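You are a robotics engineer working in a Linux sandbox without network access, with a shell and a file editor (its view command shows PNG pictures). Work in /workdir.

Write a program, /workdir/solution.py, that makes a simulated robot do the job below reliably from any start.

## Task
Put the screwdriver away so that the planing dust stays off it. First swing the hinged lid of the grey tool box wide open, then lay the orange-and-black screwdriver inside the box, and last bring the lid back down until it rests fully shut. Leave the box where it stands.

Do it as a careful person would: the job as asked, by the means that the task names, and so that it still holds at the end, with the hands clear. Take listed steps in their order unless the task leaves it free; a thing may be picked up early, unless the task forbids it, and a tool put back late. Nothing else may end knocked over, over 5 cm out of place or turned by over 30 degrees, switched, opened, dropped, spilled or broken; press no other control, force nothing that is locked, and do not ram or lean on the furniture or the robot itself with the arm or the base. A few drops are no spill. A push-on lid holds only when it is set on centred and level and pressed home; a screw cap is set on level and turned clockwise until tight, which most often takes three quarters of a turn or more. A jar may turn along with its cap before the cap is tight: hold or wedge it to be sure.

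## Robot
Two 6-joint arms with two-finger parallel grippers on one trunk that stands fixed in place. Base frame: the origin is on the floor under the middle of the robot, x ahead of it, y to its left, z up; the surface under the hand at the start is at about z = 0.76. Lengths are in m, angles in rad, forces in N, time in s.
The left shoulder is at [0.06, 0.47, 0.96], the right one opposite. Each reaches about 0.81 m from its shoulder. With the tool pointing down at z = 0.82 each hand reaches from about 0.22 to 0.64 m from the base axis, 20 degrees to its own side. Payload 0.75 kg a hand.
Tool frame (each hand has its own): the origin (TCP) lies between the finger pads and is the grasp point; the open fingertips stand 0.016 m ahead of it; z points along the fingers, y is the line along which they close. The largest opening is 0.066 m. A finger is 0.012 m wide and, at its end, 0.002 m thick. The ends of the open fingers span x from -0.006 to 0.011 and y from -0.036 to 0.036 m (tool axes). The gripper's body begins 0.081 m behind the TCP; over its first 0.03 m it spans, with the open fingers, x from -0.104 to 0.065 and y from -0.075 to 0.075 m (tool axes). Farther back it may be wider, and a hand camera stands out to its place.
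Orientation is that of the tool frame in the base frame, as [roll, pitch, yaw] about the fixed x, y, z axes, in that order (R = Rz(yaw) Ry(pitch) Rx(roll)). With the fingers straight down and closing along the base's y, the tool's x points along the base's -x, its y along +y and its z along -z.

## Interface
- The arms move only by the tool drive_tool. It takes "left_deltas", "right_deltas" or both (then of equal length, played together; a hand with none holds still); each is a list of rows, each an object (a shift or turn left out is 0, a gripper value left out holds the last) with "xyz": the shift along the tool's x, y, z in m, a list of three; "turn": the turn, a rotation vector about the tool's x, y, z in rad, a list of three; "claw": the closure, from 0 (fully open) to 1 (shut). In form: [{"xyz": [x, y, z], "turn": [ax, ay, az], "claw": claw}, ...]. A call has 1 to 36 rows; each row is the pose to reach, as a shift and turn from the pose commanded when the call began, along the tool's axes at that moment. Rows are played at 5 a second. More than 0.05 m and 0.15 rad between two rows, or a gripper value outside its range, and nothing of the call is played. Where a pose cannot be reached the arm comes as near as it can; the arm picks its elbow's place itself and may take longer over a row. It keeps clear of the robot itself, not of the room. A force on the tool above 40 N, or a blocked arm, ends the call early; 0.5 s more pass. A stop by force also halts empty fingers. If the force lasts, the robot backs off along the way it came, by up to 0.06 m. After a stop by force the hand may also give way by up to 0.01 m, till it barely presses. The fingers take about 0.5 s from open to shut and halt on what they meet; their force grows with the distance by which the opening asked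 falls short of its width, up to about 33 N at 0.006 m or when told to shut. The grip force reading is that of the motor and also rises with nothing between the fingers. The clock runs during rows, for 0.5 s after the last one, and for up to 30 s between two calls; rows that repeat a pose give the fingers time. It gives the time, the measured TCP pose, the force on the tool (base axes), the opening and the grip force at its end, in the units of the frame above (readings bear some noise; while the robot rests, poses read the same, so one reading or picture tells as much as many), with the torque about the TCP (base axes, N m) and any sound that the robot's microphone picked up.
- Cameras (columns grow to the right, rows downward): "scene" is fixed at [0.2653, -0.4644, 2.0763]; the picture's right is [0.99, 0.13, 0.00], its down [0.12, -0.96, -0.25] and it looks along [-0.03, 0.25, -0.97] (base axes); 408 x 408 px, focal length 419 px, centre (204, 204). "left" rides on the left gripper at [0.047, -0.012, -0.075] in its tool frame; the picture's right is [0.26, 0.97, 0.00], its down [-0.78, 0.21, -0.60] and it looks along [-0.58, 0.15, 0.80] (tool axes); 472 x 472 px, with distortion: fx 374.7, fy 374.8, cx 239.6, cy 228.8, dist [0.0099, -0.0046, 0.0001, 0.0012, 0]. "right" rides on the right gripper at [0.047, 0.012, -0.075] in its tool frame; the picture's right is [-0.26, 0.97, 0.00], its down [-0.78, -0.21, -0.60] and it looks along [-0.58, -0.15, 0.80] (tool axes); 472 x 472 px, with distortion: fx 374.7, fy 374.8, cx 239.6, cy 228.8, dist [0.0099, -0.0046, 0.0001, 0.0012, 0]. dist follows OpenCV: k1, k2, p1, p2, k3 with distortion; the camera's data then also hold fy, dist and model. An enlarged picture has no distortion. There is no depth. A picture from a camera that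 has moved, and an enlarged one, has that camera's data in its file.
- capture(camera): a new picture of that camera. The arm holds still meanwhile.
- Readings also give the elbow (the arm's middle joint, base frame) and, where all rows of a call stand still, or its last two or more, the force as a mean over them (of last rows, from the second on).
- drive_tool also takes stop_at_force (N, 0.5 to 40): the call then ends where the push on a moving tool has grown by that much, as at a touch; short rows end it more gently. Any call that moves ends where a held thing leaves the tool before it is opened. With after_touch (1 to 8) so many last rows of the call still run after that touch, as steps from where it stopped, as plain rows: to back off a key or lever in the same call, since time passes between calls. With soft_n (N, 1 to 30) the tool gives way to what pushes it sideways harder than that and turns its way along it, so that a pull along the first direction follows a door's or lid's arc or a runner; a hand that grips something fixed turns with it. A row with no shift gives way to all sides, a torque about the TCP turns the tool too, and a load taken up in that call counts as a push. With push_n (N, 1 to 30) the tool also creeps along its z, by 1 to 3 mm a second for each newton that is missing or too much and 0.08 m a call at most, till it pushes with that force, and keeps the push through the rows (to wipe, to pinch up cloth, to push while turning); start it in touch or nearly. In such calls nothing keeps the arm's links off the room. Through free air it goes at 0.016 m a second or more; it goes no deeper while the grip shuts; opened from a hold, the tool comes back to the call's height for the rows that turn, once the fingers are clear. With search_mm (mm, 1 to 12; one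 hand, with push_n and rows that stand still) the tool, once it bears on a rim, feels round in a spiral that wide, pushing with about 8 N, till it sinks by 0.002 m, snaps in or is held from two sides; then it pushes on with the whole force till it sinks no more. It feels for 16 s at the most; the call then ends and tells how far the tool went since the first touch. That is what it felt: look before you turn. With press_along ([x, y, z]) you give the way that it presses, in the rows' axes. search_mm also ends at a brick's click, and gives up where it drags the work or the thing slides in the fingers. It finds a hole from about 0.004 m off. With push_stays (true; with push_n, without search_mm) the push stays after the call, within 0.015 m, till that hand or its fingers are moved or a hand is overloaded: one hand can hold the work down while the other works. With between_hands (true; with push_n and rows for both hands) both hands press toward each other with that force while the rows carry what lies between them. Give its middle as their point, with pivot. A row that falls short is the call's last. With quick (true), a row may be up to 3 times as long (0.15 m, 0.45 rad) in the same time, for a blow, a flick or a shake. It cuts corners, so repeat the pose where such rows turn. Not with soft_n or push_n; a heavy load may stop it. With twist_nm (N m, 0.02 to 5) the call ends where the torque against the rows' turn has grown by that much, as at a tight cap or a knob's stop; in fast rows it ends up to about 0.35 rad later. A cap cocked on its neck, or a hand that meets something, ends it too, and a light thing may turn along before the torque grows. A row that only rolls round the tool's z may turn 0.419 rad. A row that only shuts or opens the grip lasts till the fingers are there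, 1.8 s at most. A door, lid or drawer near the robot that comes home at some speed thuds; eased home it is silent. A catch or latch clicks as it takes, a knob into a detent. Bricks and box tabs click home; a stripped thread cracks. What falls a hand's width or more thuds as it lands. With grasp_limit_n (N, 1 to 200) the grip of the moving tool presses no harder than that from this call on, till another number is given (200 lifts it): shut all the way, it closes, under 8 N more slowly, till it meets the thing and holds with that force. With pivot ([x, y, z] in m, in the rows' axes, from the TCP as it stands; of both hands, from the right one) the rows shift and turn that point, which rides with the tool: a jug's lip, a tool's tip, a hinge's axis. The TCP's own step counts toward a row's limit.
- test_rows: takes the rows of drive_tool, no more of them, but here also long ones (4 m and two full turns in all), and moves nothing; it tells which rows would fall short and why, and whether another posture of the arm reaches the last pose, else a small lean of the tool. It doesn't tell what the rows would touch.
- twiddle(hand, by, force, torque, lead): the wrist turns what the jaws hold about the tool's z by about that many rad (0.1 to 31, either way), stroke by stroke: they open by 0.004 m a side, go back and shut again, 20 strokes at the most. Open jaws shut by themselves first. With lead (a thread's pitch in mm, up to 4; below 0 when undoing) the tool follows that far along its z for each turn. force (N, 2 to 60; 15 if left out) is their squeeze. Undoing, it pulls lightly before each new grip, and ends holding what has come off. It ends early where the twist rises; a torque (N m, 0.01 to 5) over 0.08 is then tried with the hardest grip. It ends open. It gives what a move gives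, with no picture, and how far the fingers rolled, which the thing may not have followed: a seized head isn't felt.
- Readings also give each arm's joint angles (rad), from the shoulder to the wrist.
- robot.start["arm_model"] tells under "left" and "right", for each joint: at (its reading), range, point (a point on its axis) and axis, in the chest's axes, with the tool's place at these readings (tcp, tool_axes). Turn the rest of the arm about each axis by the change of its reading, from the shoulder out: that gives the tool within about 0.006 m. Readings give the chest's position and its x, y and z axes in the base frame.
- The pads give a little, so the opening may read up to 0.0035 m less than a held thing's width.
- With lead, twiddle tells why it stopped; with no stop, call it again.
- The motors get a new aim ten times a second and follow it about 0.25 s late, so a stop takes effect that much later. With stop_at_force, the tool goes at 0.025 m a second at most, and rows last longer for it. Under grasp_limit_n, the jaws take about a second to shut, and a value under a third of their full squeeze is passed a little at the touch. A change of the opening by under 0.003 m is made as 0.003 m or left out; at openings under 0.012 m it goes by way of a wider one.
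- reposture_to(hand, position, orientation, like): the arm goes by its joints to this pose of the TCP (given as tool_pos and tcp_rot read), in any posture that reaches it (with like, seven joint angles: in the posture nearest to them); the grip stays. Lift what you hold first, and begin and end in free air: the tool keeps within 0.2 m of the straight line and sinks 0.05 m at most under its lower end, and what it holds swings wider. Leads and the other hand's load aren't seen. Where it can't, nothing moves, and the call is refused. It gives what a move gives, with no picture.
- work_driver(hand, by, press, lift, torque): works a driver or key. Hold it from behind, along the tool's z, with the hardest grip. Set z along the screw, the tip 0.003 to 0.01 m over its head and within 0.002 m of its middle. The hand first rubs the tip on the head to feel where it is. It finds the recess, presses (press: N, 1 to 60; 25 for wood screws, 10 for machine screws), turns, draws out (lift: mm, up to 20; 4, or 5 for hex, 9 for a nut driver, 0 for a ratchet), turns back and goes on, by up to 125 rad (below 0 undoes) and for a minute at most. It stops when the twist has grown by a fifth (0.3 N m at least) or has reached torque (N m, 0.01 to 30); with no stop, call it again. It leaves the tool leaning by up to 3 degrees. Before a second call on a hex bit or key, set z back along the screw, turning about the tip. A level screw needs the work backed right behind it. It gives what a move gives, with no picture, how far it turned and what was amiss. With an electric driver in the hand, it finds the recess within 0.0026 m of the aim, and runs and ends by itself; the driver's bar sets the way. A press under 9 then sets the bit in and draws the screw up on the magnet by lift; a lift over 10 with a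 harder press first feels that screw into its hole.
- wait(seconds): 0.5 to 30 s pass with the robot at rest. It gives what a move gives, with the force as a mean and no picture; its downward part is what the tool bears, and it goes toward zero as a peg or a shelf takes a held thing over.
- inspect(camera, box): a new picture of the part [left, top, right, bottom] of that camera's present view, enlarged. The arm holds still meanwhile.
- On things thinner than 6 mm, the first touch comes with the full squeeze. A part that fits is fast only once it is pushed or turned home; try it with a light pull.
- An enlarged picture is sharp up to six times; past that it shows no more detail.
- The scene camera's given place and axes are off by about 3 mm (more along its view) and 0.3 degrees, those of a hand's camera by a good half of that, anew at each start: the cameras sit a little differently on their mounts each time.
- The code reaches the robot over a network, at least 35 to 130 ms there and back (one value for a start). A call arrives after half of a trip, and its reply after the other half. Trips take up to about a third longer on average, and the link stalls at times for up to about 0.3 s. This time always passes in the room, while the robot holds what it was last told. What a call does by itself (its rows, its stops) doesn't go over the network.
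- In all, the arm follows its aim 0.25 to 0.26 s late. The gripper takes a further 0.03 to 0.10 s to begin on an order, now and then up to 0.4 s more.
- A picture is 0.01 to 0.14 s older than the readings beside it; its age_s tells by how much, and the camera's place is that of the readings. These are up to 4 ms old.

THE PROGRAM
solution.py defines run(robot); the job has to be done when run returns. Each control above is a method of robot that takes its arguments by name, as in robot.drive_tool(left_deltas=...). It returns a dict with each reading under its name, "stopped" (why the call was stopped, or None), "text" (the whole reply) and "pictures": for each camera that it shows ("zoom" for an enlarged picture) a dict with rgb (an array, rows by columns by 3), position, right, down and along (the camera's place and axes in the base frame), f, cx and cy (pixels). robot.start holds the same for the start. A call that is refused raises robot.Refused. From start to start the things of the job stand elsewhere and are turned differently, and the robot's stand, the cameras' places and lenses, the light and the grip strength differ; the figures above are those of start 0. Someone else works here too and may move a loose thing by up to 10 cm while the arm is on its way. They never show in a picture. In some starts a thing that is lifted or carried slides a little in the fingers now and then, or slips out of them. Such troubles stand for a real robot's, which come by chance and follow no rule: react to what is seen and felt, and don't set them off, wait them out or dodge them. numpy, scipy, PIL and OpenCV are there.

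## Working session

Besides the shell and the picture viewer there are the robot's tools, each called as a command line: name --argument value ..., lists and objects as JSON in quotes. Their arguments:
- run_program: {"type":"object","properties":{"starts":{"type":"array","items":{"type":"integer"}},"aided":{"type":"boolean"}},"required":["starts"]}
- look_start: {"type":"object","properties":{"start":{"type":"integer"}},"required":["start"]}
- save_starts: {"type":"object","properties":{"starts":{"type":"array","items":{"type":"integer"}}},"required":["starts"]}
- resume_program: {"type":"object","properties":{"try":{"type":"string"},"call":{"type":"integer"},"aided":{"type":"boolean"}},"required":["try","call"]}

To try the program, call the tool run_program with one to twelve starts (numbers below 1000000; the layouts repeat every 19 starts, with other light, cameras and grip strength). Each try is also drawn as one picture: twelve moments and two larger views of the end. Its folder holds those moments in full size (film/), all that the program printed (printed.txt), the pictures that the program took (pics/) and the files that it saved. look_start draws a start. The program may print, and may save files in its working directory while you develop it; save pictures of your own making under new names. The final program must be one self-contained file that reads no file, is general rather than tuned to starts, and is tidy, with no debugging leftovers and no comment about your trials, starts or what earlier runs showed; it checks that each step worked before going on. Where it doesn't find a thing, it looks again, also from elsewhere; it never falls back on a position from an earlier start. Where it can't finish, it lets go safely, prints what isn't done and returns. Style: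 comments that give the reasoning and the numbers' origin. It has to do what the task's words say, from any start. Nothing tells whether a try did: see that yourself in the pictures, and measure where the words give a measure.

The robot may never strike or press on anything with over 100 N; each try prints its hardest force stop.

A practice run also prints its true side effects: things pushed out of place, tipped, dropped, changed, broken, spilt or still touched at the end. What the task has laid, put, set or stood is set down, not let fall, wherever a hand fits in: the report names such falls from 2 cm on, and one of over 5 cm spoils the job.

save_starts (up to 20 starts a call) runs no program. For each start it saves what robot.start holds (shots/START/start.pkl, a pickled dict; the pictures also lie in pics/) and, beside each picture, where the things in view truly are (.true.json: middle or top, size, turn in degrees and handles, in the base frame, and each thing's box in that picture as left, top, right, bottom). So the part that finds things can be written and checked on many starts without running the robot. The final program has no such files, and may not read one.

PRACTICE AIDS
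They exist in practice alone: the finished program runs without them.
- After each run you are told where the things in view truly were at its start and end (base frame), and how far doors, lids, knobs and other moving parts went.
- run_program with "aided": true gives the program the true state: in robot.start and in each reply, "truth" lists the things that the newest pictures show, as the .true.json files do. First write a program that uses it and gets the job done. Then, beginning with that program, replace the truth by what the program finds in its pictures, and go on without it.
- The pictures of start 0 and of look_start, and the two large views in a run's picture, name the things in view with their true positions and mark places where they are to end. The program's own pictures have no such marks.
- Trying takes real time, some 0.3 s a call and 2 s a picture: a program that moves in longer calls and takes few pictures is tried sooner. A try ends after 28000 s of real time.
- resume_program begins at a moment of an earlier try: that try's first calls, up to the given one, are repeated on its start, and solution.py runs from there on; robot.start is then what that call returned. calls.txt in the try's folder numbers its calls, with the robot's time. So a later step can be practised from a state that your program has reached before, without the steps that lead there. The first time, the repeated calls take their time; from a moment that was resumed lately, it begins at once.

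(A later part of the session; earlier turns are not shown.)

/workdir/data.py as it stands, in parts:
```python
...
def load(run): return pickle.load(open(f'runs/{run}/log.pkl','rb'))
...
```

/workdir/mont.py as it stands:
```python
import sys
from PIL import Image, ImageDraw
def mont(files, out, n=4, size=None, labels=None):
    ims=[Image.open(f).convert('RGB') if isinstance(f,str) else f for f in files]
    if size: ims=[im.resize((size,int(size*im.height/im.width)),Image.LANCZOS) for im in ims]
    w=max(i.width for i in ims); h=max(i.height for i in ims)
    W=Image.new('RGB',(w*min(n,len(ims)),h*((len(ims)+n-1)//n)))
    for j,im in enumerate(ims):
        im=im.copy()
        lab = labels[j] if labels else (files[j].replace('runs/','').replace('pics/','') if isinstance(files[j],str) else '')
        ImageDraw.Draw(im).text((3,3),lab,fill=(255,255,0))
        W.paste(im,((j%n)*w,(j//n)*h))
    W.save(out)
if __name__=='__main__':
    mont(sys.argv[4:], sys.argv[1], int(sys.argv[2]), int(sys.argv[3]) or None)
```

```bash
cd /workdir && cut -c1-230 runs/030_start6/printed.txt | head -24
```

```text
19 pinched l [-109.    1.  156.] lag [ 2. -3.  9.] F [-3. 19.  3.] gap 0.0572 box [0.403, -0.038] -91.0 0 lid 0.0
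24 pop 4 -16 l [-98.  11. 172.] lag [ -8. -13.  41.] F [ -1.  18. -12.] gap 0.0560 r [ -62. -203.  101.] lag [-4. 10. -2.] F [ -9. -24.  15.] gap 0.0000 box [0.414, -0.026] -92.0 0 lid 4.2
29 lifted l [-73.  -4. 253.] lag [ 3.  3. 30.] F [-2.  0. -6.] gap 0.0540 box [0.406, -0.042] -90.0 0 lid 27.2
   !! 30 stopped in row 2 (left hand): the held thing left the tool; the commanded pose is now the measured one
33 prop r [ -52. -183.  177.] lag [ 3.  1. 10.] F [ -1.  -1. -11.] gap 0.0000 box [0.406, -0.042] -90.0 0 lid 33.2
36 A off l [-136.   -8.  282.] lag [-0.  7. 46.] F [ 1.  0. -8.] gap 0.0656 box [0.406, -0.042] -90.0 0 lid 26.3
[ 0.    0.16  2.43  1.45  1.4  -1.04]
44 A in l [112. 183. 300.] lag [ 5. -3.  8.] F [-16.   7.  -0.] gap 0.0000 box [0.406, -0.042] -90.0 0 lid 26.8
48 B up r [   2. -183.  259.] lag [ 2. -0. 14.] F [ -0.  -1. -11.] gap 0.0000 box [0.406, -0.042] -90.0 0 lid 57.1
49 both 66 l [135. 179. 298.] lag [2. 0. 8.] F [-17.   4.   0.] gap 0.0000 r [  22. -183.  278.] lag [ 3. -1.  7.] F [-6. -2. -5.] gap 0.0000 box [0.406, -0.042] -90.0 0 lid 65.1
50 both 74 l [157. 180. 292.] lag [3. 1. 9.] F [-18.   4.  -0.] gap 0.0000 r [  43. -184.  288.] lag [ 3. -0.  1.] F [-13.   0.   0.] gap 0.0000 box [0.406, -0.042] -90.0 0 lid 76.6
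51 both 82 l [183. 183. 283.] lag [-0. -1.  9.] F [-19.   4.  -0.] gap 0.0000 r [  66. -183.  290.] lag [ 4. -1. -0.] F [-13.   0.   1.] gap 0.0000 box [0.406, -0.042] -90.0 0 lid 95.2
52 both 90 l [204. 184. 272.] lag [-2. -4.  9.] F [-19.   5.  -0.] gap 0.0000 r [  93. -184.  291.] lag [ 2. -0.  0.] F [-14.   0.   0.] gap 0.0000 box [0.406, -0.042] -90.0 0 lid 102.2
53 both 98 l [218. 178. 254.] lag [-0. -2. 11.] F [-24.   6.   0.] gap 0.0000 r [  94. -184.  292.] lag [0. 1. 1.] F [-4. -1.  2.] gap 0.0000 box [0.406, -0.042] -90.0 0 lid 105.0
54 end l [232. 178. 243.] lag [ 1.  1. 11.] F [-26.   6.   1.] gap 0.0000 box [0.406, -0.042] -90.0 0 lid 105.0
[ 0.25  0.88  0.94  1.53  1.12 -0.21] [ 0.13  0.27  1.85  1.61  1.17 -0.54]
55 out l [216. 278. 237.] lag [-2.  0. 31.] F [25. -3. -5.] gap 0.0000 box [0.406, -0.042] -90.0 0 lid 105.0
64 in l [234. 181. 242.] lag [-0. -1.  8.] F [-24.   7.   1.] gap 0.0000 r [  85. -185.  290.] lag [4. 1. 2.] F [-13.  -4.   0.] gap 0.0000 box [0.406, -0.042] -90.0 0 lid 105.0
65 both 104 l [212. 180. 241.] lag [-4. -1. 34.] F [26. -6. -4.] gap 0.0000 box [0.406, -0.042] -90.0 0 lid 105.0
66 both 96 l [193. 184. 277.] lag [-9. -4. 36.] F [25. -6. -5.] gap 0.0000 box [0.406, -0.042] -90.0 0 lid 98.8
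67 both 88 l [166. 180. 294.] lag [-8. -3. 32.] F [24. -4. -3.] gap 0.0000 box [0.406, -0.042] -90.0 0 lid 89.4
68 both 80 l [143. 179. 301.] lag [-9. -2. 28.] F [22. -4. -2.] gap 0.0000 box [0.406, -0.042] -90.0 0 lid 82.0
69 both 72 l [116. 179. 303.] lag [-6. -0. 25.] F [20. -4. -3.] gap 0.0000 box [0.406, -0.042] -90.0 0 lid 73.3
70 both 64 l [ 94. 181. 303.] lag [-6. -1. 23.] F [18. -4. -2.] gap 0.0000 box [0.406, -0.042] -90.0 0 lid 66.6
```

```bash
cd /workdir; python3 - <<'E'
import pickle,numpy as np
L=pickle.load(open('runs/030_start6/log.pkl','rb'))
for i in range(18,37):
    r=L[i][2]
    if 'left_finger_gap' in r: print(i,L[i][0],r['time_s'],r['left_finger_gap'],r['left_gripper_force'],r['left_tool_pos'],r['left_force'],[ (t['now'],t['handles']) for t in r['truth'] if 'now' in t])
print(L[30][2]['text'][:300])
E
ls runs/030_start6/pics/*.png | xargs -n1 basename | tr '\n' ' '; python3 mont.py view/a.png 4 390 $(ls runs/030_start6/pics/*.png | tail -7) runs/030_start6/film/07*
```

```text
19 drive_tool 21.0 0.0572 33.2 [0.2878, -0.0431, 0.9229] [-3.4, 19.0, 3.2] [(0.0, [[0.296, -0.036, 0.891]])]
20 drive_tool 23.2 0.0572 32.9 [0.2952, -0.0351, 0.923] [-1.4, 11.4, -4.4] [(0.0, [[0.304, -0.027, 0.891]])]
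21 drive_tool 24.5 0.0572 33.0 [0.2964, -0.0339, 0.9233] [-1.6, 19.9, -8.7] [(0.1, [[0.305, -0.025, 0.891]])]
22 drive_tool 25.7 0.0572 32.9 [0.297, -0.0331, 0.9235] [-1.4, 15.4, -12.6] [(0.1, [[0.306, -0.024, 0.891]])]
23 drive_tool 27.0 0.057 32.6 [0.298, -0.032, 0.9247] [-0.8, 18.1, -16.1] [(0.3, [[0.307, -0.023, 0.892]])]
24 drive_tool 28.3 0.056 28.4 [0.2985, -0.033, 0.9384] [-1.3, 18.2, -11.5] [(4.2, [[0.308, -0.022, 0.906]])]
25 drive_tool 29.5 0.0552 26.9 [0.2949, -0.0387, 0.9421] [0.5, 2.6, -10.7] [(5.1, [[0.305, -0.028, 0.909]])]
26 drive_tool 30.5 0.0552 31.7 [0.2944, -0.0392, 0.9425] [1.9, 1.5, -11.2] [(5.4, [[0.305, -0.028, 0.91]])]
27 drive_tool 31.9 0.0548 31.3 [0.2968, -0.0456, 0.9697] [-0.8, 2.9, -8.9] [(12.5, [[0.304, -0.037, 0.937]])]
28 drive_tool 33.6 0.0548 30.5 [0.3088, -0.0465, 0.9953] [-0.3, 5.2, -9.0] [(19.7, [[0.312, -0.039, 0.962]])]
29 drive_tool 35.0 0.054 29.3 [0.3237, -0.0484, 1.0199] [-2.4, 0.0, -6.5] [(27.2, [[0.325, -0.042, 0.987]])]
30 drive_tool 36.6 0.008 32.9 [0.3233, -0.0486, 1.0203] [-1.1, 4.0, 0.9] [(33.2, [[0.337, -0.042, 1.006]])]
31 drive_tool 38.5 0.008 33.4 [0.3233, -0.0486, 1.0203] [-1.0, 3.5, 0.1] [(33.2, [[0.337, -0.042, 1.006]])]
32 drive_tool 39.7 0.008 33.1 [0.3233, -0.0486, 1.0203] [-1.3, 2.7, -0.1] [(33.2, [[0.337, -0.042, 1.006]])]
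33 drive_tool 40.8 0.008 32.4 [0.3233, -0.0486, 1.0203] [-0.8, 2.4, 0.4] [(33.2, [[0.337, -0.042, 1.006]])]
34 drive_tool 42.2 0.0656 0.1 [0.3221, -0.0485, 1.0195] [0.4, -1.2, -0.1] [(26.0, [[0.323, -0.042, 0.983]])]
35 drive_tool 44.1 0.0656 0.1 [0.2988, -0.0497, 1.0194] [1.0, 0.9, -6.3] [(26.2, [[0.323, -0.042, 0.984]])]
36 drive_tool 45.2 0.0656 0.0 [0.2605, -0.0513, 1.0491] [0.7, 0.1, -7.7] [(26.3, [[0.324, -0.042, 0.984]])]
time_s: 36.6
left_tool_pos: [0.3233, -0.0486, 1.0203]
left_tcp_rot: [2.204, 0.056, 1.531]
left_force: [-1.1, 4.0, 0.9]
left_wrist_torque: [-0.14, -0.25, -0.01]
left_finger_gap: 0.008
left_gripper_force: 32.9
left_joint angles: [1.37, 0.599, 0.0, 1.094, -0.944, 1.274, 0.0]
left_elbow: [0.103, 0.2559,
000_left.png 000_right.png 000_scene.png 001_scene.png 004_right.png 008_left.png 010_left.png 013_left.png 015_right.png 019_left.png 021_left.png 049_left.png 050_scene.png 052_left.png 071_left.png 072_right.png 073_scene.png 
```

View /workdir/view/a.png

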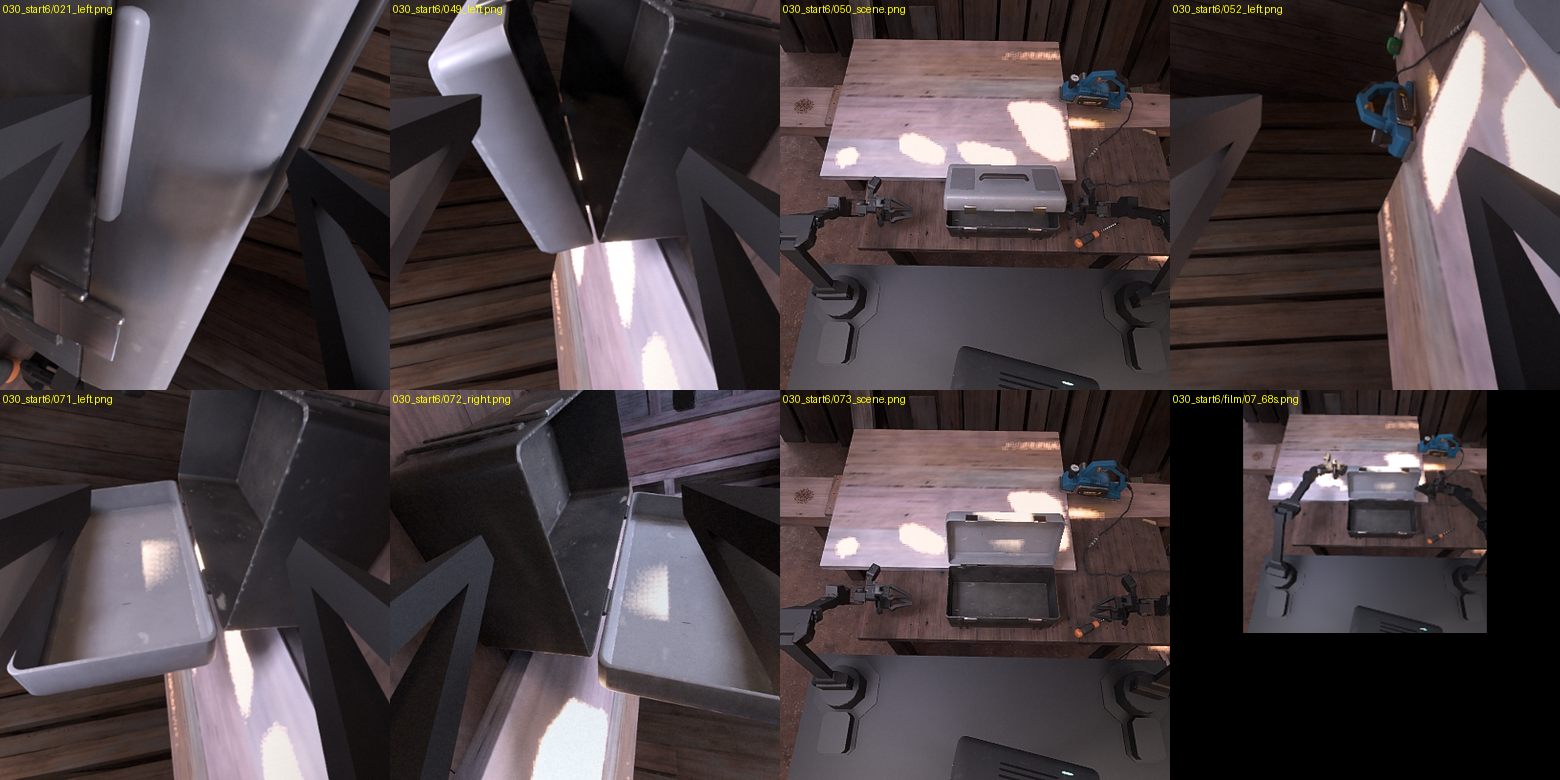

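```bash
cd /workdir && python3 - <<'E'
import pickle,numpy as np,warnings
from scipy.spatial.transform import Rotation as R
np.set_printoptions(precision=3,suppress=True,linewidth=200)
for k in range(0,19,2):
    s=pickle.load(open(f'shots/{k}/start.pkl','rb'))
    o=[]
    for side in ('left','right'):
        p=s['pictures'][side]; Q=R.from_euler('xyz',s[side+'_tcp_rot']).as_matrix()
        o+=[Q.T@(p['position']-np.array(s[side+'_tool_pos'])),Q.T@p['along'],np.array([p['f'],p['cx'],p['cy']]).round(0)]
    p=s['pictures']['scene']
    print(k,*o,p['rgb'].shape[0],s['pictures']['left']['rgb'].shape[0],round(p['f']),np.round(p['position'],2),'dist' in p)
print(s['pictures']['left'].keys(), s['pictures']['left']['dist'])
E
```

```text
0 [ 0.046 -0.013 -0.076] [-0.578  0.153  0.802] [375. 240. 229.] [ 0.046  0.013 -0.075] [-0.578 -0.153  0.802] [375. 240. 229.] 408 472 419 [ 0.27 -0.46  2.08] False
2 [ 0.047 -0.013 -0.076] [-0.576  0.154  0.802] [375. 240. 229.] [ 0.046  0.012 -0.075] [-0.578 -0.151  0.802] [375. 240. 229.] 408 472 511 [ 0.52 -0.07  2.06] False
4 [ 0.047 -0.012 -0.076] [-0.577  0.153  0.802] [375. 240. 229.] [ 0.048  0.013 -0.075] [-0.576 -0.152  0.803] [375. 240. 229.] 408 472 523 [ 0.15 -0.09  1.96] False
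6 [ 0.046 -0.012 -0.076] [-0.577  0.153  0.802] [375. 240. 229.] [ 0.047  0.014 -0.075] [-0.576 -0.153  0.803] [375. 240. 229.] 408 472 356 [-0.12  0.05  1.99] False
8 [ 0.047 -0.012 -0.076] [-0.577  0.154  0.802] [375. 240. 229.] [ 0.048  0.014 -0.075] [-0.578 -0.152  0.802] [375. 240. 229.] 408 472 381 [-0.1   0.13  1.97] False
10 [ 0.046 -0.013 -0.076] [-0.577  0.151  0.803] [375. 240. 229.] [ 0.046  0.012 -0.075] [-0.577 -0.153  0.803] [375. 240. 229.] 408 472 560 [-0.12 -0.21  2.28] False
12 [ 0.047 -0.013 -0.076] [-0.577  0.154  0.802] [375. 240. 229.] [ 0.045  0.013 -0.075] [-0.577 -0.151  0.803] [375. 240. 229.] 408 472 436 [ 0.05 -0.18  1.98] False
14 [ 0.047 -0.012 -0.076] [-0.577  0.152  0.802] [375. 240. 229.] [ 0.048  0.014 -0.075] [-0.577 -0.154  0.802] [375. 240. 229.] 408 472 480 [ 0.29 -0.23  2.05] False
16 [ 0.047 -0.012 -0.076] [-0.577  0.152  0.802] [375. 240. 229.] [ 0.047  0.014 -0.075] [-0.577 -0.152  0.802] [375. 240. 229.] 408 472 476 [-0.09 -0.04  1.96] False
18 [ 0.046 -0.012 -0.076] [-0.576  0.154  0.803] [375. 240. 229.] [ 0.047  0.014 -0.075] [-0.576 -0.152  0.803] [375. 240. 229.] 408 472 391 [-0.1  -0.01  2.  ] False
dict_keys(['position', 'right', 'down', 'along', 'f', 'cx', 'cy', 'fy', 'dist', 'model', 'age_s', 'rgb']) [ 0.01  -0.005  0.     0.001  0.   ]
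```

```bash
cd /workdir && ls && cat src/a_head.py src/b_arm.py src/z_dev.py
```

```text
ba.py
ba2.py
ba2m.pkl
ba2x.pkl
ba3.py
data.py
exp1.py
exp10.py
exp11.py
exp12.py
exp13.py
exp14.py
exp15.py
exp16.py
exp17.py
exp18.py
exp19.py
exp2.py
exp3.py
exp4.py
exp5.py
exp6.py
exp7.py
exp8.py
exp9.py
hand.py
layouts.pkl
lib.py
lib2.py
model.pkl
mont.py
pics
runs
shots
solution.py
src
start0
t1.py
t1x.pkl
torq.py
view
vis0.py
vis1.py
visx.py
"""Put the screwdriver away: open the tool box, lay the screwdriver in it, shut the lid."""
import warnings

import cv2
import numpy as np
from scipy import ndimage
from scipy.spatial.transform import Rotation

UP = np.array([0.0, 0.0, 1.0])
TABLE_Z = 0.76


class Unfinished(Exception):
    """A step could not be done; the message says which."""


# ---------------------------------------------------------------- geometry

def vec(*parts):
    return np.array(parts, float)


def unit(v):
    return v / np.linalg.norm(v, axis=-1, keepdims=True)


def turn(rotvec):
    return Rotation.from_rotvec(rotvec).as_matrix()


def rotvec(matrix):
    return Rotation.from_matrix(matrix).as_rotvec()


def about_y(degrees):
    return turn([0, np.radians(degrees), 0])


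def about_z(degrees):
    return turn([0, 0, np.radians(degrees)])


def side_on(yaw, pitch):
    """Tool axes with the fingers pointing at `yaw`, `pitch` degrees under the level, and one jaw
    above the other. The camera is then on the fingers' left."""
    return about_z(yaw) @ about_y(pitch) @ np.array([[0, 0, 1.0], [1, 0, 0], [0, 1, 0]])


def top_down(yaw):
    """Tool axes with the fingers straight down and the camera looking toward `yaw` degrees."""
    return about_z(yaw) @ np.diag([-1.0, 1.0, -1.0])


# ---------------------------------------------------------------- arms

TIP = 0.016        # fingertips ahead of the TCP
JAW = 0.033        # each open jaw beside the tool's axis
OPEN, SHUT = 0.0, 1.0


class Kinematics:
    """One arm from robot.start["arm_model"]; the third of its seven joints is a stand-in."""
    JOINTS = [0, 1, 3, 4, 5, 6]

    def __init__(self, model, chest):
        self.home = np.array(model["at"])[self.JOINTS]
        self.low, self.high = np.array(model["range"])[self.JOINTS].T
        self.points = np.array(model["point"])[self.JOINTS] + chest
        self.axes = unit(np.array(model["axis"])[self.JOINTS])
        self.tcp = np.array(model["tcp"]) + chest
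        self.tool = Rotation.from_matrix(np.array(model["tool_axes"]).T).as_matrix()

    def forward(self, angles):
        """TCP, tool axes and the 6 x 6 Jacobian at these joint angles."""
        rot, shift, points, axes = np.eye(3), np.zeros(3), [], []
        for point, axis, angle in zip(self.points, self.axes, angles - self.home):
            points.append(rot @ point + shift)
            axes.append(rot @ axis)
            step = turn(axis * angle)
            shift, rot = shift + rot @ (point - step @ point), rot @ step
        tcp = rot @ self.tcp + shift
        return tcp, rot @ self.tool, np.c_[np.cross(axes, tcp - np.array(points)), axes].T

    def inverse(self, pos, rot, seed):
        """The joint angles next to `seed` that come nearest to the pose, and the miss in m."""
        angles, weight = np.array(seed, float), vec(1, 1, 1, 0.3, 0.3, 0.3)
        for _ in range(80):
            tcp, axes, jacobian = self.forward(angles)
            miss = np.r_[pos - tcp, rotvec(rot @ axes.T)] * weight
            if np.linalg.norm(miss) < 1e-4:
                break
            jacobian = jacobian * weight[:, None]
            step = jacobian.T @ np.linalg.solve(jacobian @ jacobian.T + 1e-4 * np.eye(6), miss)
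            angles = np.clip(angles + step / max(1, np.abs(step).max() / 0.4), self.low, self.high)
        return angles, np.linalg.norm(miss)


class Rig:
    """The robot with its latest readings, its two hands and the place of the box."""

    def __init__(self, robot):
        self.robot = robot
        self.readings = dict(robot.start)
        self.left, self.right = Hand(self, "left"), Hand(self, "right")
        self.box_pos = self.box_rot = None

    def call(self, control, **arguments):
        reply = getattr(self.robot, control)(**arguments)
        self.readings.update(reply)
        return reply

    def drive(self, goals, step=0.03, claw=None, hold=0, **options):
        """Take the commanded pose of each hand in `goals` straight to its (pos, rot), at most
        `step` m and 0.12 rad a row. True if all rows were played."""
        begin = {hand: (hand.aim_pos, hand.aim_rot) for hand in goals}
        moves = {hand: (pos - hand.aim_pos, rotvec(hand.aim_rot.T @ rot))
                 for hand, (pos, rot) in goals.items()}
        count = max(int(max(np.linalg.norm(shift) / step, np.linalg.norm(spin) / 0.12)) + 1
                    for shift, spin in moves.values())
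        shares = np.minimum(np.arange(1, count + hold + 1) / count, 1)
        for first in range(0, len(shares), 36):
            deltas = {}
            for hand, (shift, spin) in moves.items():
                rows = deltas[hand.side + "_deltas"] = []
                for share in shares[first:first + 36]:
                    pos, rot = begin[hand][0] + shift * share, begin[hand][1] @ turn(spin * share)
                    rows.append({"xyz": (hand.aim_rot.T @ (pos - hand.aim_pos)).tolist(),
                                 "turn": rotvec(hand.aim_rot.T @ rot).tolist()})
                    if claw is not None:
                        rows[-1]["claw"] = float(claw)
                hand.aim_pos, hand.aim_rot = pos, rot
            reply = self.call("drive_tool", **deltas, **options)
            if reply["stopped"] or "out of reach" in reply["text"]:
                # The robot then takes the measured pose for the commanded one.
                for hand in goals:
                    hand.aim_pos, hand.aim_rot = hand.read_pos, hand.read_rot
                return False
        return True


class Hand:
    """One hand. Three poses differ on these soft arms: the commanded one (aim), the one that the
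    motors read, and the true one. The last is the reading plus an error that the hand's camera
    measures, and that holds for a few centimetres around the place where it was measured."""

    def __init__(self, rig, side):
        self.rig, self.side = rig, side
        start = rig.robot.start
        self.kinematics = Kinematics(start["arm_model"][side], np.array(start["chest position"]))
        self.aim_pos, self.aim_rot = self.read_pos, self.read_rot
        self.forget()

    def forget(self):
        self.error_pos, self.error_rot = np.zeros(3), np.eye(3)

    def reading(self, name):
        return self.rig.readings[f"{self.side}_{name}"]

    @property
    def read_pos(self):
        return np.array(self.reading("tool_pos"))

    @property
    def read_rot(self):
        return Rotation.from_euler("xyz", self.reading("tcp_rot")).as_matrix()

    @property
    def gap(self):
        return self.reading("finger_gap")

    @property
    def angles(self):
        return np.array(self.reading("joint angles"))[Kinematics.JOINTS]

    @property
    def pos(self):
        """The true TCP in the box frame."""
        return self.rig.box_rot.T @ (self.read_pos + self.error_pos - self.rig.box_pos)

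    @property
    def rot(self):
        """The true tool axes in the box frame."""
        return self.rig.box_rot.T @ self.error_rot @ self.read_rot

    def as_read(self, pos, rot):
        """What the motors read when the hand is truly at this pose of the box frame."""
        rig = self.rig
        return rig.box_pos + rig.box_rot @ pos - self.error_pos, self.error_rot.T @ rig.box_rot @ rot

    def aim_for(self, pos, rot):
        """The command for a pose of the box frame, given that the arm trails as much as now."""
        pos, rot = self.as_read(pos, rot)
        return self.aim_pos + pos - self.read_pos, rot @ self.read_rot.T @ self.aim_rot

    def aim_by(self, shift):
        return self.aim_pos + self.rig.box_rot @ vec(*shift), self.aim_rot

    def go(self, pos, rot, **options):
        return self.rig.drive({self: self.aim_for(pos, rot)}, **options)

    def shift(self, shift, **options):
        return self.rig.drive({self: self.aim_by(shift)}, **options)

    def reach(self, pos, rot, within=0.004, **options):
        """Go to a pose of the box frame and make up for what joint friction leaves undone."""
        for _ in range(4):
            if not self.go(pos, rot, **options):
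                return False
            if np.linalg.norm(self.pos - pos) < within:
                break
        return True

    def grip(self, claw, force=200):
        return self.rig.drive({self: (self.aim_pos, self.aim_rot)}, claw=claw, hold=1,
                              grasp_limit_n=force)

    def swing_to(self, pos, rot):
        """Go by the joints, through free air, to a pose of the base frame: elbow up and wrist
        unflipped, as at the start."""
        shoulder = self.kinematics.points[1]
        heading = -np.arctan2(*(pos - 0.2 * rot[:, 2] - shoulder)[1::-1])
        fits = [self.kinematics.inverse(pos, rot, [heading, 0.1, 1.6, roll, 1.4, spin])
                for roll in (0, -1.2, 1.2) for spin in (0, -2, 2)]
        angles, _ = min(fits, key=lambda fit: 100 * fit[1] + (fit[0][4] < 0) + 0.1 * abs(fit[0][3]))
        with warnings.catch_warnings():
            warnings.simplefilter("ignore")    # a level tool is the Euler angles' singular case
            euler = Rotation.from_matrix(rot).as_euler("xyz")
        reply = self.rig.call("reposture_to", hand=self.side, position=pos.tolist(),
                              orientation=euler.tolist(), like=np.insert(angles, 2, 0).tolist())
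        self.aim_pos, self.aim_rot = (self.read_pos, self.read_rot) if reply["stopped"] else (pos, rot)
        return not reply["stopped"]

    def park(self):
        """Out to the hand's own side, where the arm hides nothing from the scene camera."""
        heading = 69 if self.side == "left" else -69
        shoulder = self.kinematics.points[1]
        self.swing_to(shoulder + about_z(heading) @ vec(0.24, 0, 0.2), top_down(heading))


import pickle
np.set_printoptions(precision=4, suppress=True, linewidth=220)
LOG = []
_call = Rig.call
def _logged(self, control, **kw):
    r = _call(self, control, **kw)
    LOG.append((control, kw, r, dict(box=(self.box_pos, self.box_rot), **{h.side: (h.error_pos, h.error_rot, h.aim_pos, h.aim_rot) for h in (self.left, self.right)})))
    if r.get('stopped') or 'out of reach' in r['text']: print('   !!', len(LOG), (r['stopped'] or [l for l in r['text'].split('\n') if 'out of reach' in l][0])[:170])
    for l in r['text'].split('\n'):
        if any(w in l for w in ('sound', 'hear', 'click', 'thud')): print('   ))', len(LOG), l[:120])
    return r
Rig.call = _logged
def thing(rig, name):
    for r in [e[2] for e in reversed(LOG)] + [rig.robot.start]:
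        for t in r.get('truth') or []:
            if t['name'] == name: return t
def true_box(rig):
    box = thing(rig, 'tool box'); o = np.array(box['centre']); o[2] = 0.76
    return o, about_z((box['yaw'] + 180) % 180 - 90)
def say(rig, tag, *hands):
    x = thing(rig, 'tool box'); s = ''
    for h in hands: s += ' %s %s lag %s F %s gap %.4f' % (h.side[0], (h.pos * 1000).round(0), ((h.aim_pos - h.read_pos) * 1000).round(0), np.round(h.reading('force')), h.gap)
    print(len(LOG), tag + s, *(('box', x['centre'][:2], x['yaw'], x['tilt'], 'lid', thing(rig, 'tool box lid')['now']) if x else ()))
def dump(rig):
    pickle.dump([('start', {}, rig.robot.start, {})] + LOG, open('log.pkl', 'wb'))
```

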